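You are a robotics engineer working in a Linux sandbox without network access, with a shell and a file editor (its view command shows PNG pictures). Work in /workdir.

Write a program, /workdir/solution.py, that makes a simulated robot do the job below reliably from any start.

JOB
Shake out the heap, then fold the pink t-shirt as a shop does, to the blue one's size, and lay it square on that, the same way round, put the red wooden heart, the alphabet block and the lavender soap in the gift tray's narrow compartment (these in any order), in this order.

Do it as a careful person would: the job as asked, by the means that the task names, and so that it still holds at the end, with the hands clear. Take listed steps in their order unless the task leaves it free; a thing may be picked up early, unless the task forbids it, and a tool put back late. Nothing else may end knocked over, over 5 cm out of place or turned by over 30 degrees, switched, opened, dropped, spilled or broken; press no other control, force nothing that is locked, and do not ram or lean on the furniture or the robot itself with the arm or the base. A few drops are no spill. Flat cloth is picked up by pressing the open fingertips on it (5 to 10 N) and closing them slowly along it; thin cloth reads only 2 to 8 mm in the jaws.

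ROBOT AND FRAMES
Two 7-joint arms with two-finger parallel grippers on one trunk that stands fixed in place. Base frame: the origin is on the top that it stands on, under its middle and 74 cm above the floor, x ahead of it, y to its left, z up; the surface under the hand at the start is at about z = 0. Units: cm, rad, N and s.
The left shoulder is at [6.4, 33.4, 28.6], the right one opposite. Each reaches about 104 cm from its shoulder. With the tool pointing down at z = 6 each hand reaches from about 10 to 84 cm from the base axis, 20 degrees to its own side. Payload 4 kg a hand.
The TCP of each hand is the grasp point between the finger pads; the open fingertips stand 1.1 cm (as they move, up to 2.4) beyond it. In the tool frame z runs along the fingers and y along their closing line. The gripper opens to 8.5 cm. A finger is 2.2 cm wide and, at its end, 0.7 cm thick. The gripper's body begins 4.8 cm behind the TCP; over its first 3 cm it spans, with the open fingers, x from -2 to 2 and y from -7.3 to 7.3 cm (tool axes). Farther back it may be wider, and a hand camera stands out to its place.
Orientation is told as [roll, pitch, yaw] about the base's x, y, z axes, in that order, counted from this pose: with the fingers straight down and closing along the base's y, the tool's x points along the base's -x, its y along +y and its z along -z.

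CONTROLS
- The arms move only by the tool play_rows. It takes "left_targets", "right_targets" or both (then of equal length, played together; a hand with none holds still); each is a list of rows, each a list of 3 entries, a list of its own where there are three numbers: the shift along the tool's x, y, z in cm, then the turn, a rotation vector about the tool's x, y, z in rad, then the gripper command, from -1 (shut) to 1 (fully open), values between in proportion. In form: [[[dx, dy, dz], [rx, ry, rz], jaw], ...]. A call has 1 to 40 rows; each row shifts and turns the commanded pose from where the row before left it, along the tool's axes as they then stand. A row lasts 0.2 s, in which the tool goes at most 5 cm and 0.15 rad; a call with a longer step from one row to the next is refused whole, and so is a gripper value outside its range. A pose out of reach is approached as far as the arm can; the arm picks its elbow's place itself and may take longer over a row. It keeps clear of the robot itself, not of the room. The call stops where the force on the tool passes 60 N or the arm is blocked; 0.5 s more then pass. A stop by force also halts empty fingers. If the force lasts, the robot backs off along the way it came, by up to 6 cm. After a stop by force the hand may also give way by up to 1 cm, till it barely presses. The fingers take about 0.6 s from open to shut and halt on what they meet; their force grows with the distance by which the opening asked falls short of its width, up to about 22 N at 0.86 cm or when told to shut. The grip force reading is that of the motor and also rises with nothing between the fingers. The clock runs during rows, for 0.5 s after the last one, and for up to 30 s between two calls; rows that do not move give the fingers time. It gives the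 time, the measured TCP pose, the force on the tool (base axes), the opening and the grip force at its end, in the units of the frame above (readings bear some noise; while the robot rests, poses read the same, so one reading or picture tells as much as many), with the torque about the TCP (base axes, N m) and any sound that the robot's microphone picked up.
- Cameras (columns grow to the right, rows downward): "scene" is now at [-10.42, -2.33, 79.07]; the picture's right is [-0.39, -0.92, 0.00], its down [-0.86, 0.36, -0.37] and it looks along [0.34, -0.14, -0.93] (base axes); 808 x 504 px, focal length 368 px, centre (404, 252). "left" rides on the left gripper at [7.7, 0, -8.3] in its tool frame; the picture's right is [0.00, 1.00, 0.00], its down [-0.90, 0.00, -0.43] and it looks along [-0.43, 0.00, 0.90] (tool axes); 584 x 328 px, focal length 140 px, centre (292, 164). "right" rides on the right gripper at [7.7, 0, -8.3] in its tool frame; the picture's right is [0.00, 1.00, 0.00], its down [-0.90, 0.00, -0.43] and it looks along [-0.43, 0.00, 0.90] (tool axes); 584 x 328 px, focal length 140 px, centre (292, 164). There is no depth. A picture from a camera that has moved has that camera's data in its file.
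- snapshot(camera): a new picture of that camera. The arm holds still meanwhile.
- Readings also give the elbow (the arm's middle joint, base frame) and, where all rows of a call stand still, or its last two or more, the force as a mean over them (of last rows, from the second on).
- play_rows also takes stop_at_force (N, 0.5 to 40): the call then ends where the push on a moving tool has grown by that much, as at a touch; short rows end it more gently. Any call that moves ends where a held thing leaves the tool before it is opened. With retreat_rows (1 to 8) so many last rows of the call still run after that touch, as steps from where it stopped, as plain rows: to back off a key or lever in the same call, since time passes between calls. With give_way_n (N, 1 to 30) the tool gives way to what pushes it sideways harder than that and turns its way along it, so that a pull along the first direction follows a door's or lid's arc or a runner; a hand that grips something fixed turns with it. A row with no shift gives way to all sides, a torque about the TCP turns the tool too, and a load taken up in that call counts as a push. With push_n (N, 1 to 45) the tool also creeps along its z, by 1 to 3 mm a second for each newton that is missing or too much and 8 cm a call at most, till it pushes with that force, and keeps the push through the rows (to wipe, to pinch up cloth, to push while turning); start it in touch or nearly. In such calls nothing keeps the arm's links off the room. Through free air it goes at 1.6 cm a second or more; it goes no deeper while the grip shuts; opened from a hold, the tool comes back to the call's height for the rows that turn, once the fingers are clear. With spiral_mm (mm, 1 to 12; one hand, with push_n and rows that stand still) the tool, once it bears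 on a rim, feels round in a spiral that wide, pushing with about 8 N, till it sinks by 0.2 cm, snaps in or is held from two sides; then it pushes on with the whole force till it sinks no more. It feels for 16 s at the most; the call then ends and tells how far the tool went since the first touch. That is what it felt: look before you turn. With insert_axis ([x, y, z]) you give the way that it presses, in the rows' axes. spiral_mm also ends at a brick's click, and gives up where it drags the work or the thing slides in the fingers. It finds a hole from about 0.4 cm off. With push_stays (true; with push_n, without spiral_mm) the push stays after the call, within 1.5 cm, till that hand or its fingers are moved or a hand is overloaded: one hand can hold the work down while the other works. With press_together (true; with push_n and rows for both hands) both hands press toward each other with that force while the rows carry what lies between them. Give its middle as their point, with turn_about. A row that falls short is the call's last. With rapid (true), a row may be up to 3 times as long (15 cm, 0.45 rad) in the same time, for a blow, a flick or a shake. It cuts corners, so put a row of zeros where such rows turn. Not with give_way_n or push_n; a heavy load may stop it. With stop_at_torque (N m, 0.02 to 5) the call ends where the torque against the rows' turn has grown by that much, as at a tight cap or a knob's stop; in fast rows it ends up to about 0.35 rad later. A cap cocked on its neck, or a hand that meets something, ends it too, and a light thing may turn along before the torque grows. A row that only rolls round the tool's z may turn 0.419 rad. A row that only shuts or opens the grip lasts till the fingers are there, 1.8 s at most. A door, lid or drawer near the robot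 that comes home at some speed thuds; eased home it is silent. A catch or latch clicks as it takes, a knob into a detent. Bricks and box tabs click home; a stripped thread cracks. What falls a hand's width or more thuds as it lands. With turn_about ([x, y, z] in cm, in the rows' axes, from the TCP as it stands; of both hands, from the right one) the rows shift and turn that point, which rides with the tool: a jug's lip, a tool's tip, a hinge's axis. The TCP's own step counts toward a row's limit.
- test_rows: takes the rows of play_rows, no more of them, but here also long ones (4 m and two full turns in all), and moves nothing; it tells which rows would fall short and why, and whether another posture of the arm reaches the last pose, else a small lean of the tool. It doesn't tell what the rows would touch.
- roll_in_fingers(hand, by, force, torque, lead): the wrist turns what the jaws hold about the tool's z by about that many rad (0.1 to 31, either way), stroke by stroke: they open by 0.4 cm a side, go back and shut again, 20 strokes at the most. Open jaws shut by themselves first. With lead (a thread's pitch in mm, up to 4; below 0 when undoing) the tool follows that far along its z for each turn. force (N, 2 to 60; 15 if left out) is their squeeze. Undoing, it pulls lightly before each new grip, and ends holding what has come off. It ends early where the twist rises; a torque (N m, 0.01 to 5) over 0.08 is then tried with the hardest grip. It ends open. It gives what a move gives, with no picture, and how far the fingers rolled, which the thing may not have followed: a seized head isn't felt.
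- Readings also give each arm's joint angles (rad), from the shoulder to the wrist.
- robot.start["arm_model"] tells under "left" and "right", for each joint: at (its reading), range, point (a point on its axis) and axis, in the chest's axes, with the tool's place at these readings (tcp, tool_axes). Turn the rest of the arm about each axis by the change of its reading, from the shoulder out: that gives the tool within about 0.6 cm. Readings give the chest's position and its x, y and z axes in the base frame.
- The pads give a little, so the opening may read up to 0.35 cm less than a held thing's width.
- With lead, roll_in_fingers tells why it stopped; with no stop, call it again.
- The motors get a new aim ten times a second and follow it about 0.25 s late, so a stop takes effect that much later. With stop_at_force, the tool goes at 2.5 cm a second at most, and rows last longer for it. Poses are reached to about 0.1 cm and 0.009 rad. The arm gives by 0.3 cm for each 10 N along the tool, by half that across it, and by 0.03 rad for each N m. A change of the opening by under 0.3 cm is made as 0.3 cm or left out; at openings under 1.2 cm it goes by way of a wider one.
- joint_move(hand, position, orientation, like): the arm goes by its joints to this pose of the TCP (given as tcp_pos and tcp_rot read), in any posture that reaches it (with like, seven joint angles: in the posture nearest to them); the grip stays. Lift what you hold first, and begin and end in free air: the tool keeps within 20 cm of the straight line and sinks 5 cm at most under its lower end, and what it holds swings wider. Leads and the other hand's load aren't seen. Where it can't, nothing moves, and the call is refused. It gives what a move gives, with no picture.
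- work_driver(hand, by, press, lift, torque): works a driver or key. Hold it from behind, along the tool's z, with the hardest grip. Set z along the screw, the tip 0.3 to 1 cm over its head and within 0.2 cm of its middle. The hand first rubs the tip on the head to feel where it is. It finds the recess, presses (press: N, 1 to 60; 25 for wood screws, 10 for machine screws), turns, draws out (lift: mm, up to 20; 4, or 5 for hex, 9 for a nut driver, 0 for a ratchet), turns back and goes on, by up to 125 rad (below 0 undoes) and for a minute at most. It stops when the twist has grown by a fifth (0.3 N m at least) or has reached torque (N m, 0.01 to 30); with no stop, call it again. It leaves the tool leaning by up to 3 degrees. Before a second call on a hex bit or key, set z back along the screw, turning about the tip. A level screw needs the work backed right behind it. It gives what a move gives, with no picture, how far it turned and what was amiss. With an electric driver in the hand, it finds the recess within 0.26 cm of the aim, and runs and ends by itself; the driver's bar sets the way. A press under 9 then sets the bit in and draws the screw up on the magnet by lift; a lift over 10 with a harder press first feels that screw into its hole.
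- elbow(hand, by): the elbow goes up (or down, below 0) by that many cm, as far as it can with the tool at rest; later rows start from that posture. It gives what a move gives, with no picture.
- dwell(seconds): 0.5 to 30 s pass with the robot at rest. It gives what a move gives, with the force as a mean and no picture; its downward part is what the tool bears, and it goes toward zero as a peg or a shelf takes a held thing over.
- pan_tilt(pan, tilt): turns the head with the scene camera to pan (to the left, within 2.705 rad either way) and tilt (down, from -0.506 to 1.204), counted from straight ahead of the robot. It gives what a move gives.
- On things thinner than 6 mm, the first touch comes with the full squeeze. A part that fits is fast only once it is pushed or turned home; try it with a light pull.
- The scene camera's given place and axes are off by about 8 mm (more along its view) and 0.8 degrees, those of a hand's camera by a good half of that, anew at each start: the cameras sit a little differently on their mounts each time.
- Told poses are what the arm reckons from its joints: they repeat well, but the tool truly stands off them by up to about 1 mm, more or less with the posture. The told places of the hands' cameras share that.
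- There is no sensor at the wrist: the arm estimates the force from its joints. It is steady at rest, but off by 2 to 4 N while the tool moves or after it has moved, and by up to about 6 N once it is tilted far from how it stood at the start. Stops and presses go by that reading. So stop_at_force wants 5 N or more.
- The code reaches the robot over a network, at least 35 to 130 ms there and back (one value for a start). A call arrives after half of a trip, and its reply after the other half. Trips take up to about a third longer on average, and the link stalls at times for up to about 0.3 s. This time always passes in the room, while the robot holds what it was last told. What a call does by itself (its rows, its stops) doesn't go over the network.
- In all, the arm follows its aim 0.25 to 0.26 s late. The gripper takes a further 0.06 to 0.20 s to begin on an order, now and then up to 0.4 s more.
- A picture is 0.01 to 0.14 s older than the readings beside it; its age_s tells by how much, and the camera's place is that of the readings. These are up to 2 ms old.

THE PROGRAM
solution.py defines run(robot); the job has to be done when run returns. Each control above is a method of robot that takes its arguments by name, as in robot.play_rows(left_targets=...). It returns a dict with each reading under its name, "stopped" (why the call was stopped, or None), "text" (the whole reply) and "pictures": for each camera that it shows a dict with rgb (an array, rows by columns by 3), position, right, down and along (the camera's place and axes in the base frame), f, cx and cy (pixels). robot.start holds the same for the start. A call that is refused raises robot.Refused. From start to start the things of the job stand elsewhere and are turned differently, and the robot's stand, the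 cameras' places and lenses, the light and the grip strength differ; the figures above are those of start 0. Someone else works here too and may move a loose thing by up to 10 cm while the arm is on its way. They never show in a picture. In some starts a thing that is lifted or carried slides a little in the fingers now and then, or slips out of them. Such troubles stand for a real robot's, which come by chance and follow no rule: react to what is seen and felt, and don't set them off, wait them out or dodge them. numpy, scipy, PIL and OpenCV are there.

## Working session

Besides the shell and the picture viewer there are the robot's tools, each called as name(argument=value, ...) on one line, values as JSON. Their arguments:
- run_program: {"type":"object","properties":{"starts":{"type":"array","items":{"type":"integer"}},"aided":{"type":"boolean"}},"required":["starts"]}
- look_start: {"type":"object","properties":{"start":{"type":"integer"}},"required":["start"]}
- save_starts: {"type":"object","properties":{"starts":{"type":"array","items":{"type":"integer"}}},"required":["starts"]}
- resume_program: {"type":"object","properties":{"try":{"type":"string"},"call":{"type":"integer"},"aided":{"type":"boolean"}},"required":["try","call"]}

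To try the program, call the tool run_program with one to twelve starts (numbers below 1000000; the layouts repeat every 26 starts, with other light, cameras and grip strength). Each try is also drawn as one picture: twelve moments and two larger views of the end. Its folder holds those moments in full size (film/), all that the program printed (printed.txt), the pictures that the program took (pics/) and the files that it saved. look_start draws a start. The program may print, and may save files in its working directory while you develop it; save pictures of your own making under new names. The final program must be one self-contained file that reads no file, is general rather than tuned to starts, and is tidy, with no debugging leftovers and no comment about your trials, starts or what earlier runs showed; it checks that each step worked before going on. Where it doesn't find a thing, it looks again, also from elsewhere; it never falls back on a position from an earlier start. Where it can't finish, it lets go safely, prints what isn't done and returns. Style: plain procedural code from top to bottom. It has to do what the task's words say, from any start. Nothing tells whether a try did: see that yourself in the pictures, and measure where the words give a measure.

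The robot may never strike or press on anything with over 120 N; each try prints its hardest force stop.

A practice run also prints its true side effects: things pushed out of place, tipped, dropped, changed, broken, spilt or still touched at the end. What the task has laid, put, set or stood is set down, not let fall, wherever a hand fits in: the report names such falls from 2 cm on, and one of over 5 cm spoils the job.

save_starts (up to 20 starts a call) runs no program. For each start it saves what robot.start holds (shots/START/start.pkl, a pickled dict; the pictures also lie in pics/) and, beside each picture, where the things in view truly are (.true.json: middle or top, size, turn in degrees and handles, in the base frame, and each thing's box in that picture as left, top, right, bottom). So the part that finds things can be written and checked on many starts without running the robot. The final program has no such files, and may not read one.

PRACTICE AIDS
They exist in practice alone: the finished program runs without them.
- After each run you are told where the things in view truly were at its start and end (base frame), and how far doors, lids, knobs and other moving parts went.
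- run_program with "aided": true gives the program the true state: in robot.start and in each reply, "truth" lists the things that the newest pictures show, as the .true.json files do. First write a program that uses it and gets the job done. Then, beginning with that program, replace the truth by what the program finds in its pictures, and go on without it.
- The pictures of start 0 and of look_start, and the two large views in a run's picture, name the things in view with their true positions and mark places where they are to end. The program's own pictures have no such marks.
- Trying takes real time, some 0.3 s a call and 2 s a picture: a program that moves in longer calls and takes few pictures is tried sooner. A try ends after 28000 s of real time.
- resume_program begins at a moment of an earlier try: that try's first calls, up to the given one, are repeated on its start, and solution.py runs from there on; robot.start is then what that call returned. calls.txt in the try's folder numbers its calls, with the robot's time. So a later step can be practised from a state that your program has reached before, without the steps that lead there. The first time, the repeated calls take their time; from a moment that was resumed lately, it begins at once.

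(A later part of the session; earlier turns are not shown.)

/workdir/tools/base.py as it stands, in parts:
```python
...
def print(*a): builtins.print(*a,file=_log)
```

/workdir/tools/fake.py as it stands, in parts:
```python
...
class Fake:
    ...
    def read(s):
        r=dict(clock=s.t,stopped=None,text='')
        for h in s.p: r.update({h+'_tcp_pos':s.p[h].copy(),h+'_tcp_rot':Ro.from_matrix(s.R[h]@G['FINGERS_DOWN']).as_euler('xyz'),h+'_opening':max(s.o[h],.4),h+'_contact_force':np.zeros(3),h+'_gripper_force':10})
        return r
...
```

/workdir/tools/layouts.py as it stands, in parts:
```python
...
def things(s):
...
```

```bash
cd /workdir; cat src/i_board.py src/j_find.py src/dbg.py tools/r1.py tools/x2.py tools/sub.py tools/env.py tools/sv.py tools/fake.py
```

```text
# ---------------------------------------------------------------- making room

def places_for_board():
    """Frames to which the board could be slid without leaving the table or meeting anything."""
    room = distance_from(now["off_table"] | now["heap"] | within(tray_of(now["pile"]), TRAY) | (GRID[..., 0] < 14))
    points = from_frame(filled(np.array([(-1, -1), (1, -1), (1, 1), (-1, 1)]) * BOARD / 2), now["board"])
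    least = min(at_places(room, points).min(), 2.0)
    for way, distance in itertools.product(np.arange(12) * np.pi / 6, (7, 12, 17)):
        path = np.outer(np.linspace(0, distance, 6), ahead(way))
        if at_places(room, points + path[:, None]).min() >= least - 0.3:
            yield now["board"] + np.r_[path[-1], 0]


def choose_work_place():
    """Choose where to fold; gives the frame where the board should lie meanwhile."""
    def rate(board):
        map_table(board)
        shift = np.linalg.norm(board - now["board"])
        return free_place(HUNG_BY_SHOULDERS, [0, -0.3, 0.3], FOLD_PINCHES)[1] + (0.04 + 0.002 * shift) * (shift > 0)

    now["middle"] = np.array([36.0, np.clip(now["pile"][1] - 36, -8, 8)])
    return min([now["board"], *places_for_board()], key=rate)


def settle_work_place():
    map_table(now["board"])
    now["place"], cost = free_place(HUNG_BY_SHOULDERS, around(0, 0.4), FOLD_PINCHES)
    now["middle"] = from_frame([0, -12], now["place"])
    log('place', now['place'], cost)  #dbg


def slide_board(goal):
    """Press two fingertips on the board, one on each side of its middle, and slide it; tells if it got there."""
    for attempt in range(4):
        side = "left" if now["board"][1] > 10 else "right"
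        board = find_board(hover(side, now["board"][:2], 22 + 4 * attempt))
        if board is None:
            continue
        now["board"], turn = board, wrap(goal[2] - board[2], np.pi)
        log('board', board, goal, true('green board'))  #dbg
        if np.linalg.norm(goal[:2] - board[:2]) < 1.8 and abs(turn) < 0.15:
            return True
        aim = easiest([{side: [aim_at(board[:2], 1, board[2] + np.pi / 2)]}])[1][side][0]
        move({side: [to(aim[:2], 9, aim[3], opening=7.0), to(z=4)]})
        if move({side: [to(z=0.6)]}, stop_at_force=6) is None:
            move({side: [to(rows=3), to(goal[:2], yaw=aim[3] + turn)]}, step=1.0, push_n=6)
            now["board"] = goal
        move({side: [to(z=12)]})
    return False
# ---------------------------------------------------------------- finding the small things and the tray

ITEMS = {"heart": 1.8, "soap": 2.2, "block": 3.6}  # their heights


def open_to_search(picture, places):
    """Which places a picture shows steeply enough, the pile and what lies beyond the tray left out."""
    local = to_frame(places, now["pile"])
    return ((np.linalg.norm(places - picture["position"][:2], axis=-1) < picture["position"][2] - 3)
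            & (abs(local).max(axis=-1) > 12) & (local[..., 0] > -14) & ~at_places(now["off_table"], places))


def find_block(picture):
    """A square of wood with an edge on every side and a dark letter in its middle."""
    local = np.dstack(np.meshgrid(*[np.arange(-22, 22, 0.125)] * 2, indexing="ij"))
    best = 0.03, None
    for heading in np.arange(0, np.pi / 2, 0.1):
        places = from_frame(local, np.r_[picture["position"][:2], heading])
        rosy, warm, light = np.moveaxis(np.nan_to_num(tones_at(picture, places, 4.1), nan=-1), -1, 0)
        wood = ((abs(rosy) < 0.2) & (warm > -0.12)).astype(np.float32)
        ring_wood, ring_light, ring_square = (
            (cv2.blur(tone, (23, 23)) * 23 ** 2 - cv2.blur(tone, (17, 17)) * 17 ** 2) / (23 ** 2 - 17 ** 2)
            for tone in (wood, light + warm, (light + warm) ** 2))
        letter = ring_light - cv2.erode(cv2.blur(light + warm, (3, 3)), np.ones((9, 9)))
        sides = []
        for axis, size in enumerate(((21, 3), (3, 21))):
            edge = cv2.blur(abs(np.gradient(light, axis=axis)) + abs(np.gradient(warm, axis=axis)), size)
            sides += [np.roll(edge, shift, axis) for shift in (-14, 14)]
        lettered = (ring_wood > 0.9) & (letter > 0.25) & (ring_square - ring_light ** 2 < (0.33 * letter) ** 2)
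        scores = lettered * open_to_search(picture, places) * 4 / sum(1 / (side + 1e-4) for side in sides)
        if scores.max() > best[0]:
            best = scores.max(), np.r_[places.reshape(-1, 2)[scores.argmax()], heading]
    now['bs'] = best[0]  #dbg
    return best[1]


def find_item(name, picture):
    """The frame of the heart, the soap or the block, heading across its narrow way; None if not seen."""
    if name == "block":
        return find_block(picture)
    rosy, warm, _ = np.moveaxis(tones_at(picture, GRID, 0.5 + 0.7 * ITEMS[name]), -1, 0)
    mask = (rosy > 0.45) & (warm > 0)
    if name == "soap":
        purple = (rosy > 0.17) & (warm < -0.03) & ~ndimage.binary_dilation(mask & (warm > 0.08), iterations=6)
        mask = ndimage.binary_closing(purple, np.ones((9, 9)))
    for patch in patches(mask & open_to_search(picture, GRID), 7):
        frame, size = box_around(GRID[patch], 0.0)
        if size.max() < 7:
            return np.r_[GRID[patch].mean(0), frame[2] + np.pi / 2 * (size[0] < size[1])]
    return None


def find_tray(picture, guess):
    """The frame, near a guess, in which the tray's rims run along bright lines; None if they don't."""
    x, y = TRAY / 2 - 0.25
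    rims = np.vstack([np.linspace([-x, level], [x, level], 24) for level in (-y, DIVIDER, y)]
                     + [np.linspace([side, -y], [side, y], 30) for side in (-x, x)])
    light = np.nan_to_num(tones_at(picture, GRID, RIM_TOP)[..., 2])
    ridges = np.clip(light - ndimage.grey_opening(light, size=6), 0, 0.2)
    for reach, swing, blur in ((5, 0.12, 2.0), (0.6, 0.024, 0.7)):
        frames = guess + np.array(list(itertools.product(*[np.linspace(-reach, reach, 21)] * 2,
                                                         np.linspace(-swing, swing, 9))))
        scores = at_places(ndimage.gaussian_filter(ridges, blur),
                           np.array([from_frame(rims, frame) for frame in frames])).mean(axis=1)
        guess = frames[scores.argmax()]
    now['ts'] = scores.max()  #dbg
    return guess if scores.max() > 0.055 else None
import os, pickle, time, builtins, sys
np.set_printoptions(precision=1, suppress=True, linewidth=220)
_log = open('log.txt', 'w', buffering=1) if 'runs' in os.getcwd() else sys.stdout
def log(*a):
    builtins.print("[%d %.0f]" % (now.get('n', 0), now['reading']['clock'] if 'reading' in now else 0), *[round(float(x), 2) if isinstance(x, (float, np.floating)) else x for x in a], file=_log)
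_call = call
def call(name, **kw):
    now['n'] = now.get('n', 0) + 1
    r = _call(name, **kw)
    for t in r.get('truth') or []:
        now.setdefault('truth', {})[t['name']] = t
    if r.get('stopped') and 'stop_at_force' not in kw: log('STOP', r['stopped'])
    return r
def true(name):
    return next((t for n, t in now.get('truth', {}).items() if name in n), None)
def keep(tag, *things):
    pickle.dump((things, now.get('truth'), now.get('tint')), open("s%03d_%s.pkl" % (now['n'], tag), 'wb'))
def hands(tag):
    log(tag, *["%s:%s F%s o%s g%s" % (s[0], fingertips(s), reading(s, 'contact_force'), reading(s, 'opening'), reading(s, 'gripper_force')) for s in SIDE])
def score():
    t = true('pink')
    if not t or 'own_corners' not in t: return ''
    return 'open %.2f top %.1f' % (t['lies_open'], t['top_z'])
def save_now():
    pickle.dump({k: v for k, v in now.items() if k not in ('robot', 'reading')}, open("n%03d.now" % now['n'], 'wb'))
def run_number():
    return int(os.getcwd().split('/')[-1][:3]) if 'runs' in os.getcwd() else int(os.environ.get('RUN', 0))
def aims_from_readings():
    call('dwell', seconds=0.5)
    for s in SIDE: now['aim'][s] = np.r_[fingertips(s), np.pi, 0, 0, reading(s, 'opening')]
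def run(robot):
    now.update(robot=robot, reading=robot.start, aim={}, tint={}); t0=time.time()
    take_posture(); survey(); log('map', now['pile'], now['board'], now['shirt'])
    goal=choose_work_place()
    if np.any(goal!=now['board']): log('slid',slide_board(goal))
    settle_work_place()
    last='start'
    for k in range(9):
        try:
            last=spread_further(last); log('DID',last)
            if last=='flat':
                fold_and_stack(*now['flat']); break
        except Trouble as e:
            log('TROUBLE',e); hands('at'); recover()
            if last=='flat': break
            last='trouble'
        if now['reading']['clock']>300: break
    print(last,k,'clock',round(now['reading']['clock']),'wall',round(time.time()-t0))
FOLD_LINE = 7.7
def end_grips(points, frame, end, inset=2.3):
    local = to_frame(points, frame)
    level = end * (end * local[:, 1]).max() - end * 4
    sides = [reach_of(local, 0, sign, level) - sign * inset for sign in (-1, 1)]
    return np.array([(x, reach_of(local, 1, end, x)) for x in sides])
def lift_end(points, frame, end, pile, bite):
    edge = end_grips(points, frame, end); local = to_frame(points, frame)
    turn = wrap(pile[2] - frame[2])
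    pinch_pair(from_frame(edge, frame), end * ahead(frame[2]), from_frame(edge * [1, 0], pile), turn, bite, LEAN_APART)
    held = {side: to_frame(now["aim"][side][:2], frame) for side in SIDE}
    yaws = {side: now["aim"][side][3] + turn for side in SIDE}
    hang = np.mean([end * p[1] for p in held.values()]) + (-end * local[:, 1]).max()
    move({side: [to(from_frame(held[side] - [0, end * along * hang], frame), up * hang + z, rows=2)
                 for along, up, z in ((0.05, 0.25, 0), (0.25, 0.6, 0), (0.6, 0.95, 0), (0.8, 1.0, 7))] for side in SIDE})
    mid = (local[:, 0].max() + local[:, 0].min()) / 2
    log('hang', hang, held)
    return {s: held[s][0] - mid for s in SIDE}, yaws, hang
def pile_path(xs, yaws, pile, steps):
    paths = {side: [to(from_frame([xs[side], y], pile), PILE_TOP + z, yaws[side],
                       LEAN_APART * np.sign(xs[side]) * across(pile[2]) + lean * ahead(pile[2]), rows=2) for y, z, lean in steps] for side in SIDE}
    move({side: path[:1] for side, path in paths.items()}, step=3)
    call('snapshot', camera='scene')
    move({side: path[1:] for side, path in paths.items()})
    hands('laid')
def lay_steps(way, last, hang, drag, lean, z=1.0):
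    return [(last - way * (back * (hang + drag)), z + up * hang, way * lean * (1 - back)) for back, up in ((1, 1.25), (1, 0.92), (0.72, 0.78), (0.45, 0.52), (0.2, 0.22), (0, 0))]
def report(pile):
    points = GRID[look_down(pile[:2], 22, PILE_TOP + 1.5)[0]]
    local = to_frame(points, pile); log('STACKED', local.min(0), local.max(0), true('pink'))
    move({'left': [to(from_frame([-16, 0], pile), 12, np.pi / 2 * 3 + pile[2], 0.6 * -across(pile[2]), OPEN)]})
    keep('side', {k: v for k, v in look('left').items() if k != 'tones'})
def run(robot):
    now.update(robot=robot, reading=robot.start, aim={}, n=138)
    now['tint'] = pickle.load(open('/workdir/runs/017_start17/s138_down.pkl', 'rb'))[2]
    aims_from_readings()
    now.update(pile=np.array([39.3, 38.1, 0.29]), board=np.array([34.4, -27.4, 0.5]), off_table=GRID[..., 0] > 55, shirt=np.array([37., -2]))
    map_table(now['board'])
    patch, tones = look_down(now['shirt']); frame = fit(patch, SHIRT)[0]; points = GRID[patch]
    variant = 'DE'[(run_number() - 22) % 2]
    for sign in (1, -1):
        fold_side(points, frame, sign)
        points = GRID[look_down(now["shirt"])[0]]
    frame, size = box_around(points, frame[2]); log(variant, 'STRIP', frame, size, score())
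    pile = find_pile(hover("left", now["pile"][:2], 26)); log('pile', pile, true('blue'))
    edge = end_grips(points, frame, -1); top = to_frame(points, frame)[:, 1].max()
    line = top - 16.3
    pinch_pair(from_frame(edge, frame), -ahead(frame[2]), from_frame(edge * [1, -1] + [0, 2 * line], frame), 0, 2.5, LEAN_APART)
    turn_over(from_frame([0, line], frame), -ahead(frame[2]), 2.0)
    points = GRID[look_down(from_frame([0, 8], frame), 22, 1.5)[0]]
    frame, size = box_around(points, frame[2]); log('PACKET', frame, size, score())
    local = to_frame(points, frame); turn = wrap(pile[2] - frame[2]); out = -ahead(frame[2])
    if variant == 'D':
        xs = {'left': 0.0}; leans = {'left': np.zeros(2)}; step_aside('right', frame)
        aims = {'left': aim_at(from_frame([0, reach_of(local, 1, -1, 0)], frame), 1, frame[2])}
        aims = {s: a[0] for s, a in easiest([{s: [a] for s, a in aims.items()}])[1].items()}
    else:
        xs = {'left': -5.4, 'right': 5.4}; leans = {'left': np.zeros(2), 'right': np.array([-0.2, -0.76])}
        aims = {s: aim_at(from_frame([xs[s], reach_of(local, 1, -1, xs[s])], frame), 1, frame[2], leans[s]) for s in xs}
        for s in xs: aims[s][3] = 1.5 * np.pi + frame[2]
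    pinch(aims, {s: out for s in xs}, 2.4)
    held = {s: to_frame(now["aim"][s][:2], frame) for s in xs}
    hang = local[:, 1].max() - np.mean([p[1] for p in held.values()]); log('hang', hang, held)
    move({s: [to(from_frame(held[s] + [0, along * hang], frame), up * hang + z, rows=2) for along, up, z in ((0.05, 0.25, 0), (0.25, 0.6, 0), (0.6, 0.95, 0), (0.8, 1.0, 7))] for s in xs})
    steps = lay_steps(1, hang - size[1] / 2 + 0.3, hang, 1.5, 0.4 if variant == 'D' else 0)
    paths = {s: [to(from_frame([held[s][0], y], pile), PILE_TOP + z, aims[s][3] + turn, leans[s] + lean * ahead(pile[2]), rows=2) for y, z, lean in steps] for s in xs}
    move({s: p[:1] for s, p in paths.items()}, step=3)
    call('snapshot', camera='scene')
    move({s: p[1:] for s, p in paths.items()}); hands('laid')
    let_go({s: ahead(pile[2]) for s in xs}, 2.4)
    report(pile)
def sub(f,*pairs):
    f='/workdir/'+f; s=open(f).read()
    for a,b in zip(pairs[::2],pairs[1::2]):
        assert a in s,(f,a); s=s.replace(a,b)
    open(f,'w').write(s)
def between(f,a,b,new):
    f='/workdir/'+f; s=open(f).read(); i=s.index(a); j=s.index(b,i) if b else len(s); open(f,'w').write(s[:i]+new+s[j:])
import glob,pickle,sys
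for f in sorted(glob.glob('/workdir/src/[a-z]_*.py')): exec(open(f).read())
np.set_printoptions(precision=2,suppress=True,linewidth=200)
def load(run,s,tag): return pickle.load(open(sorted(glob.glob(f'/workdir/runs/{run}_start{s}/s*_{tag}.pkl'))[0],'rb'))
def rgb_view(p,z,box=(0,64,-84,92),res=4):
    X,Y=np.meshgrid(np.arange(box[1],box[0],-1/res),np.arange(box[3],box[2],-1/res),indexing='ij')
    u,v=project(p,np.dstack([X,Y,X*0+z])); return cv2.remap(p['rgb'],u.astype(np.float32),v.astype(np.float32),cv2.INTER_CUBIC)[:,:,::-1].copy()
def px(P,box=(0,64,-84,92),res=4): P=np.atleast_2d(P); return np.int32(np.round(np.c_[(box[3]-P[:,1])*res,(box[1]-P[:,0])*res]))
def sheet(tiles,cols,name='/workdir/out/m.png'):
    tiles=list(tiles); tiles+=[tiles[0]*0]*(-len(tiles)%cols); M=np.vstack([np.hstack(tiles[i:i+cols]) for i in range(0,len(tiles),cols)]); cv2.imwrite(name,M); print(M.shape)
def label(im,s,y=11): cv2.putText(im,s,(2,y),0,0.38,(0,0,0),2); cv2.putText(im,s,(2,y),0,0.38,(255,255,255),1); return im
def tint15(st):
    now['tint']={}; ps=load('015',st,'survey')[0]; add_tones(ps[0],'left'); add_tones(ps[1],'right')
# sv.py run res starts [tags] : top views of kept states, one row per start
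exec(open('/workdir/tools/env.py').read())
run,res=sys.argv[1],float(sys.argv[2]); starts=sys.argv[3].split(',') if sys.argv[3]!='all' else sorted([d.split('start')[1] for d in glob.glob(f'runs/{run}_start*')],key=int); tags=sys.argv[4:]
tiles=[]; W=52
for s in starts:
    for f in sorted(glob.glob(f'runs/{run}_start{s}/s*.pkl')):
        n=f.split('/')[-1][1:-4]
        if tags and not any(a in n for a in tags): continue
        things,truth,tint=pickle.load(open(f,'rb')); p=things[0]; now['tint']={'c':tint['left'] if len(things)<2 else tint[things[1]]}
        t=truth and truth.get('pink baby t-shirt'); cy=t['centre'][1] if t else p['position'][1]
        B=(9,61,cy-W/2,cy+W/2); im=cv2.resize(rgb_view(p,.7,B,res),(int(W*res),int(W*res)))
        if t:
            for q,c in zip(t['own_corners']+[t['neck']],[(0,255,0)]*2+[(255,0,0)]*2+[(0,255,255)]): cv2.circle(im,tuple(px(np.array(q[:2]),B,res)[0]),2,c,-1)
        tiles.append(label(im,f"{s} {n} {t['lies_open'] if t else ''}"))
sheet(tiles,min(len(tiles),int(1900//(W*res))))
# dry run of solution.py on a kinematic stand-in, to catch coding errors before a real try
import sys,pickle,glob,os,numpy as np,cv2
from scipy.spatial.transform import Rotation as Ro
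os.chdir('/tmp'); G={}; exec(open('/workdir/solution.py').read().replace('def keep(tag, *things):','def keep(tag, *things):\n    return'),G)
S=int(sys.argv[1]); pics,truth,_=pickle.load(open(glob.glob(f'/workdir/runs/015_start{S}/s*survey.pkl')[0],'rb'))
class Fake:
    class Refused(Exception): pass
    def __init__(s):
        s.p={'left':np.array([45.,20,37]),'right':np.array([40.,-40,34])}; s.R={h:G['FINGERS_DOWN'].copy() for h in s.p}; s.o={h:8.5 for h in s.p}; s.t=0; s.shape=None; s.n=0; s.start=s.read()
    def read(s):
        r=dict(clock=s.t,stopped=None,text='')
        for h in s.p: r.update({h+'_tcp_pos':s.p[h].copy(),h+'_tcp_rot':Ro.from_matrix(s.R[h]@G['FINGERS_DOWN']).as_euler('xyz'),h+'_opening':max(s.o[h],.4),h+'_contact_force':np.zeros(3),h+'_gripper_force':10})
        return r
    def joint_move(s,hand,position,orientation,like): s.p[hand]=np.array(position); s.R[hand]=Ro.from_euler('xyz',orientation).as_matrix()@G['FINGERS_DOWN']; return s.read()
    def play_rows(s,**k):
        for h in s.p:
            rows=k.get(h+'_targets',[]); assert len(rows)<=40
            for d,r,j in rows:
                assert np.linalg.norm(d)<=(15 if k.get('rapid') else 5) and np.linalg.norm(r)<=.15+.3*bool(k.get('rapid')),(d,r)
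                s.p[h]=s.p[h]+s.R[h]@d; s.R[h]=s.R[h]@Ro.from_rotvec(r).as_matrix(); s.o[h]=(j+1)*4.25
        s.t+=.5+.2*max(len(k.get(h+'_targets',[])) for h in s.p); return s.read()
    def dwell(s,**k): return s.read()
    def snapshot(s,camera):
        r=s.read(); s.n+=1
        if s.n<=2: r['pictures']={camera:dict(pics[camera=='right'])}; return r
        R=s.R[camera]; p=dict(position=s.p[camera]+R@[7.7,0,-8.3],right=R@[0,1,0],down=R@[-.9,0,-.43],along=R@[-.43,0,.9],f=140,cx=292,cy=164)
        tint=G['now']['tint'][camera]; im=np.zeros((328,584,3),np.uint8)
        def col(m,t):
            m+=tint[0]; t+=tint[1]; return (np.exp([(m+t)/2,0,(m-t)/2])*np.exp(tint[2])-4).clip(0,255).tolist()
        im[:]=col(0,0); P=G['FAKE'](s) if 'FAKE' in G else s.poly()
        u,v=G['project'](p,np.c_[P,np.full(len(P),.7)]); cv2.fillPoly(im,[np.int32(np.c_[u,v].clip(-3000,3000))],col(.37,0)); p['rgb']=im; r['pictures']={camera:p}; return r
    def poly(s):
        kind=sys.argv[2]; f=np.array(list(map(float,sys.argv[3:6])))
        return G['from_frame']({'T':G['SHIRT'],'U':G['SHIRT'][[0,1,2,3,8,9,10,11]],'R':np.array([(-6,-2),(6,-2),(6,22),(2,38),(-2,38),(-6,22)])}[kind],f)
G['run'](Fake())
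```

```bash
cd /workdir; ls runs shots | head -120; cat tools/kin.py tools/xv.py; cat tools/layouts.py
```

```text
runs:
002_start1
004_start1
005_start1
005_start12
005_start18
005_start19
005_start3
005_start5
006_start1
006_start12
006_start18
006_start19
006_start20
006_start25
006_start3
006_start5
007_start1
007_start12
007_start18
007_start19
007_start20
007_start23
007_start25
007_start5
008_start20
009_start20
010_start20
011_start20
012_start20
013_start20
014_start20
015_start0
015_start10
015_start13
015_start14
015_start15
015_start16
015_start17
015_start2
015_start21
015_start4
015_start6
015_start8
016_start0
016_start1
016_start10
016_start13
016_start15
016_start16
016_start17
016_start2
016_start20
016_start4
016_start5
016_start8
017_start0
017_start1
017_start10
017_start13
017_start15
017_start16
017_start17
017_start4
017_start5
017_start8
018_start17
019_start17
020_start17
021_start17
022_start17
023_start17

shots:
0
1
10
11
12
13
14
15
16
17
18
19
2
20
21
22
23
24
25
3
4
5
6
7
8
9
def fk(model,q,chest=np.array([0,0,28.58])):
    R=np.eye(3); t=np.zeros(3); pts=[]; axes=[]
    for a,p,ax,v in zip(model['at'],model['point'],model['axis'],q):
        p=np.array(p); ax=np.array(ax)/np.linalg.norm(ax)
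        pts.append(R@p+t+chest); axes.append(R@ax)
        Rj=Rot.from_rotvec(ax*(v-a)).as_matrix()
        t=t+R@(p-Rj@p); R=R@Rj
    return R@np.array(model['tcp'])+t+chest, R@np.array(model['tool_axes']).T, np.array(pts), np.array(axes)
def ik(model,p,R,q0,rest=None,it=60):
    q=np.array(q0,float); lo,hi=np.array(model['range']).T
    for i in range(it):
        pc,Rc,pts,ax=fk(model,q)
        e=np.r_[(p-pc)/30,Rot.from_matrix(R@Rc.T).as_rotvec()]
        J=np.vstack([np.cross(ax,pc-pts).T/30,ax.T])
        Ji=J.T@np.linalg.inv(J@J.T+1e-3*np.eye(6))
        dq=Ji@e
        if rest is not None and i<it-10: dq+=(np.eye(7)-Ji@J)@(rest-q)*0.3
        q=np.clip(q+dq*min(1,0.4/max(1e-9,np.abs(dq).max())),lo+.03,hi-.03)
    pc,Rc,pts,ax=fk(model,q)
    return q,np.linalg.norm(p-pc)+30*np.linalg.norm(Rot.from_matrix(R@Rc.T).as_rotvec()),pts
def tool(z,x):
    """tool frame with fingers along z and camera side toward x"""
    z=np.array(z,float); z/=np.linalg.norm(z); x=np.array(x,float); x=x-z*(x@z); x/=np.linalg.norm(x)
    return np.c_[x,np.cross(z,x),z]
# xv.py runs... : strip/packet/stacked top views + side view
exec(open('/workdir/tools/env.py').read())
tiles=[]
for r in sys.argv[1:]:
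    d=glob.glob(f'runs/{r}*')[0]; fs=sorted(glob.glob(d+'/s*_down.pkl'))[-2:]; row=[]
    for f in fs:
        things,truth,tint=pickle.load(open(f,'rb')); p=things[0]; t=truth['pink baby t-shirt']; c=t['centre']; W=30 if t['lies_open']<.4 else 40
        row.append(label(cv2.resize(rgb_view(p,c[2],(c[0]-W/2,c[0]+W/2,c[1]-W/2,c[1]+W/2),10),(280,280)),f"{r} {f[-13:-4]} {t['lies_open']} top {t['top_z']}"))
    s=sorted(glob.glob(d+'/s*_side.pkl'))
    row.append(cv2.resize(pickle.load(open(s[-1],'rb'))[0][0]['rgb'][20:230,172:412,::-1],(320,280),interpolation=cv2.INTER_CUBIC) if s else np.zeros((280,320,3),np.uint8))
    tiles.append(np.hstack(row))
sheet(tiles,2)
import json,numpy as np,cv2,pickle
def rect(c,size,yaw):
    a=np.radians(yaw); u=np.array([np.cos(a),np.sin(a)]); v=np.array([-u[1],u[0]])
    return np.array([np.array(c[:2])+sx*u*size[0]/2+sy*v*size[1]/2 for sx,sy in((1,1),(1,-1),(-1,-1),(-1,1))])
def things(s):
    T={}
    for c in ['scene','left','right']:
        for t in json.load(open(f'shots/{s}/pics/000_{c}.true.json'))['things']: T[t['name']]=t
    k=T["gift tray's narrow compartment"]; a=np.radians(k['yaw']-90)
    T['tray']=dict(centre=np.array(k['top'][:2])+11.8*np.array([np.cos(a),np.sin(a)]),size=[23,32],yaw=k['yaw'])
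    if 'small green board' not in T: T['small green board']=dict(centre=T['alphabet block']['centre'],size=[10,26],yaw=T['red wooden heart']['yaw'])
    return T
```

View /workdir/start0/pics/000_scene.png

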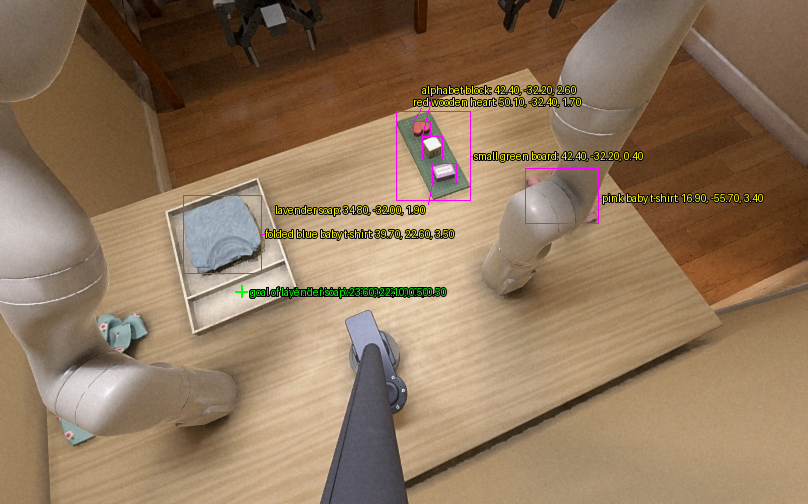

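```bash
cd /workdir; cat tools/lay_sheet.py; python3 - <<'E'
exec(open('tools/layouts.py').read())
for s in range(26):
    T=things(s); 
    def f(n):
        t=next((v for k,v in T.items() if n in k),None)
        if t is None: return '-'
        c=t.get('centre') if t.get('centre') is not None else t.get('top')
        return '(%.0f,%.0f,%s)'%(c[0],c[1],t.get('yaw'))
    print(s,'tray',f('tray'),'blue',f('blue'),'board',f('green board'),'pink',f('pink'), 'heart',f('heart'),'block',f('block'),'soap',f('soap'))
print(json.dumps(things(0),default=str)[:3500])
E
```

```text
exec(open('tools/layouts.py').read())
R=1.9; tiles=[]
for s in range(26):
    T=things(s); im=np.full((int(62*R),int(150*R),3),235,np.uint8)
    px=lambda P:np.int32(np.c_[(78-np.array(P)[:,1])*R,(58-np.array(P)[:,0])*R])
    for n,c in (('tray',(150,150,150)),('folded blue baby t-shirt',(220,120,60)),('small green board',(60,160,60))):
        t=T.get(n) or T['tray']; cv2.fillPoly(im,[px(rect(t['centre'],t['size'],t['yaw']))],c)
    p=T.get('pink baby t-shirt')
    if p: cv2.fillPoly(im,[px([c[:2] for c in p['corners']])],(180,130,250))
    cv2.line(im,*map(tuple,px([[54.5,78],[54.5,-72]])),(0,0,0))
    for y in (33,0,-33): cv2.circle(im,tuple(px([[6 if y else 3,y]])[0]),int(5*R),(60,60,60),-1)
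    cv2.putText(im,str(s),(2,int(58*R)),0,0.5,(0,0,200),1); im[-1]=0; im[:,-1]=0; tiles.append(im)
tiles+=[tiles[0]*0]*4
cv2.imwrite('out/l.png',np.vstack([np.hstack(tiles[i:i+5]) for i in range(0,30,5)]))
0 tray (24,22,91.0) blue (40,23,92.0) board (42,-32,88.0) pink (17,-56,None) heart (50,-32,88.0) block (42,-32,94.0) soap (35,-32,83.0)
1 tray (18,37,94.0) blue - board (30,-18,86.0) pink (30,1,None) heart (38,-19,86.0) block (30,-18,92.0) soap (22,-18,81.0)
2 tray (27,14,104.0) blue (43,18,104.0) board (27,-37,-84.0) pink (29,-58,None) heart (19,-37,-84.0) block (27,-37,-78.0) soap (35,-36,-89.0)
3 tray (24,34,110.0) blue - board (41,-21,-91.0) pink (30,-43,None) heart (33,-21,-91.0) block (41,-21,-85.0) soap (48,-21,-96.0)
4 tray (27,40,80.0) blue - board (32,-26,-15.0) pink (19,-48,None) heart (30,-33,-15.0) block (32,-26,-9.0) soap (34,-18,-20.0)
5 tray (22,39,107.0) blue - board (37,-20,-84.0) pink (36,6,None) heart (29,-21,-84.0) block (37,-20,-78.0) soap (44,-20,-89.0)
6 tray (23,33,98.0) blue - board (46,-33,-161.0) pink (16,-47,None) heart (43,-26,-161.0) block (46,-33,-155.0) soap (48,-41,-166.0)
7 tray (21,41,91.0) blue - board (46,-21,-25.0) pink (36,6,None) heart (43,-28,-25.0) block (46,-21,-19.0) soap (49,-14,-30.0)
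8 tray (27,53,82.0) blue (43,51,82.0) board (44,-8,19.0) pink (19,-22,None) heart (47,-16,19.0) block (44,-8,25.0) soap (42,-1,14.0)
9 tray (25,42,77.0) blue - board (29,-14,21.0) pink (30,-36,None) heart (32,-21,21.0) block (29,-14,27.0) soap (26,-6,16.0)
10 tray (22,30,81.0) blue - board (29,-24,138.0) pink (28,-47,None) heart (34,-18,138.0) block (29,-24,144.0) soap (24,-30,133.0)
11 tray (28,39,85.0) blue - board (45,-24,-33.0) pink (16,-46,None) heart (40,-31,-33.0) block (45,-24,-27.0) soap (49,-18,-38.0)
12 tray (22,44,80.0) blue - board (28,-22,100.0) pink (36,6,None) heart (36,-20,100.0) block (28,-22,106.0) soap (21,-23,95.0)
13 tray (27,16,97.0) blue (43,18,97.0) board (38,-33,-162.0) pink (24,-52,None) heart (36,-26,-162.0) block (38,-33,-156.0) soap (41,-40,-167.0)
14 tray (26,48,112.0) blue - board (27,-11,98.0) pink (28,-30,None) heart (35,-10,98.0) block (27,-11,104.0) soap (19,-12,93.0)
15 tray (25,59,84.0) blue - board (37,0,89.0) pink (29,-29,None) heart (45,-0,89.0) block (37,0,95.0) soap (29,0,84.0)
16 tray (26,24,98.0) blue (42,26,98.0) board (41,-22,55.0) pink (16,-45,None) heart (47,-26,55.0) block (41,-22,61.0) soap (34,-17,50.0)
17 tray (24,33,107.0) blue - board (34,-16,120.0) pink (35,6,None) heart (41,-12,120.0) block (34,-16,126.0) soap (28,-20,115.0)
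18 tray (24,46,108.0) blue - board (38,-18,86.0) pink (35,11,None) heart (46,-18,86.0) block (38,-18,92.0) soap (30,-17,81.0)
19 tray (27,36,97.0) blue - board (40,-20,-67.0) pink (35,5,None) heart (33,-23,-67.0) block (40,-20,-61.0) soap (47,-17,-72.0)
20 tray (24,42,102.0) blue - board (28,-24,96.0) pink (36,6,None) heart (36,-23,96.0) block (28,-24,102.0) soap (20,-25,91.0)
21 tray (21,21,85.0) blue (37,20,86.0) board (36,-30,-126.0) pink (17,-56,None) heart (30,-25,-126.0) block (36,-30,-120.0) soap (43,-34,-131.0)
22 tray (24,23,106.0) blue - board (48,-38,0.0) pink (16,-57,None) heart (48,-46,0.0) block (48,-38,6.0) soap (48,-31,-5.0)
23 tray (25,44,106.0) blue - board (36,-20,118.0) pink (36,6,None) heart (42,-16,118.0) block (36,-20,124.0) soap (29,-24,113.0)
24 tray (24,29,111.0) blue - board (27,-27,92.0) pink (36,2,None) heart (35,-26,92.0) block (27,-27,98.0) soap (20,-27,87.0)
25 tray (22,43,111.0) blue - board (27,-18,-85.0) pink (30,10,None) heart (19,-19,-85.0) block (27,-18,-79.0) soap (34,-17,-90.0)
{"pink baby t-shirt": {"name": "pink baby t-shirt", "centre": [16.9, -55.7, 3.4], "corners": [[22.7, -65.1, 1.5], [24.9, -50.0, 1.1], [8.9, -50.5, 1.9], [9.2, -60.6, 0.8]], "top_z": 11.3, "own_corners": [[21.4, -51.5, 0.2], [18.5, -53.4, 0.2], [8.5, -51.1, 0.6], [21.1, -64.6, 0.1]], "lies_open": 0.23, "neck": [9.2, -60.6, 0.8], "box": [220, 0, 296, 68]}, "red wooden heart": {"name": "red wooden heart", "centre": [50.1, -32.4, 1.7], "size": [4.7, 4.0, 1.8], "yaw": 88.0, "tilt": 0, "foot_top_z": [0.8, 2.6], "box": [337, 153, 353, 166]}, "gift tray's narrow compartment": {"name": "gift tray's narrow compartment", "top": [23.6, 22.1, 0.5], "size": [22.0, 7.4], "yaw": 91.0}, "alphabet block": {"name": "alphabet block", "centre": [42.4, -32.2, 2.6], "size": [3.6,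 3.6, 3.6], "yaw": 94.0, "tilt": 0, "foot_top_z": [0.8, 4.4], "box": [342, 128, 360, 144]}, "lavender soap": {"name": "lavender soap", "centre": [34.8, -32.0, 1.9], "size": [5.0, 3.6, 2.2], "yaw": 83.0, "tilt": 0, "foot_top_z": [0.8, 3.0], "box": [344, 99, 368, 115]}, "small green board": {"name": "small green board", "centre": [42.4, -32.2, 0.4], "size": [10.0, 26.0, 0.8], "yaw": 88.0, "tilt": 0, "foot_top_z": [0.0, 0.8], "box": [325, 84, 377, 173]}, "folded blue baby t-shirt": {"name": "folded blue baby t-shirt", "centre": [39.7, 22.6, 3.5], "size": [16.3, 17.8, 2.0], "yaw": 92.0, "tilt": 0, "foot_top_z": [2.5, 4.5], "box": [512, 91, 584, 156]}, "tray": {"centre": "[35.3982028 22.3059384]", "size": [23, 32], "yaw": 91.0}}
```

```bash
cd /workdir; for s in 0 1 4 5 8 10 13 15 16 17; do echo "== $s"; grep -E "DID|TROUBLE|STOP|slid|STRIP|PACKET" runs/017_start$s/log.txt | cut -c1-110 | tr '\n' ';'; echo; done; python3 tools/sv.py 017 3.2 0,1,4,5,8,10,13,15,16,17 down
```

```text
== 0
[27 53] slid False;[35 71] TROUBLE no cloth hangs from the hand;[83 154] DID corners;[101 188] DID hem;[118 217] DID face down;[136 250] DID hem;[153 279] DID face down;[172 314] DID hem;
== 1
[12 28] STOP stopped in row 2 (right hand): the held thing left the tool; the commanded pose is now the measur;
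== 4
[53 108] DID corners;[107 198] DID corners;[126 231] DID hem;[144 259] DID face down;[146 263] TROUBLE there is no room for a pinch;[165 292] DID face down;[167 296] DID flat;[187 332] STRIP [37.4 -1.5  0.1] [13.9 32.2] 0.9;[197 350] PACKET [45.8 -1.1  0.2] [14.9 17.4] 0.89 open 0.24 top 5.1;[201 355] TROUBLE the cloth's edge is not where it was;
== 5
[67 130] STOP stopped in row 2 (left hand): the force on the tool passed its limit at 60 N (the readings are f;[67 130] TROUBLE stopped in row 2 (left hand): the force on the tool passed its limit at 60 N (the readings ar;[87 168] DID hem;[105 201] DID face down;[107 204] DID flat;[122 235] STOP stopped in row 7 (right hand): the force on the tool passed its limit at 60 N (the readings are;[132 250] STRIP [35.9 14.1 -0.1] [17.5 34.2] 0.82;[134 254] TROUBLE the cloth's edge is not where it was;
== 8
[20 50] slid True;[42 93] TROUBLE no cloth hangs from the hand;[97 189] DID corners;[116 215] STOP stopped in row 1 (left hand): the held thing left the tool; the commanded pose is now the measu;[116 215] TROUBLE stopped in row 1 (left hand): the held thing left the tool; the commanded pose is now the me;[181 328] DID corners;
== 10
[14 43] TROUBLE no cloth hangs from the hand;[60 130] TROUBLE there is no room for a pinch;[131 269] DID corners;[148 303] DID hem;
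== 13
[14 35] slid True;[76 146] DID corners;[93 178] DID hem;[111 212] DID face down;[125 233] STOP stopped in row 9 (right hand): the held thing left the tool; the commanded pose is now the meas;[125 233] TROUBLE stopped in row 9 (right hand): the held thing left the tool; the commanded pose is now the m;[183 339] DID corners;
== 15
[24 47] slid False;[46 91] TROUBLE no cloth hangs from the hand;[100 192] DID corners;[116 227] DID sideways;[132 264] DID face down;[150 298] DID hem;[202 387] DID corners;
== 16
[30 57] slid False;[92 170] DID corners;[110 204] DID hem;[129 234] DID hem;[153 278] DID face down;[155 281] TROUBLE there is no room for a pinch;[175 310] DID face down;
== 17
[14 32] slid True;[22 47] TROUBLE no cloth hangs from the hand;[100 190] DID corners;[118 221] DID hem;[136 252] DID face down;[138 255] DID flat;[158 288] STRIP [37.  -2.3  0.3] [14.2 33.7] 0.95;[168 307] PACKET [45.2  0.3  0.3] [14.5 16.4] 0.94 open 0.25 top 3.6;
(996, 1826, 3)
```

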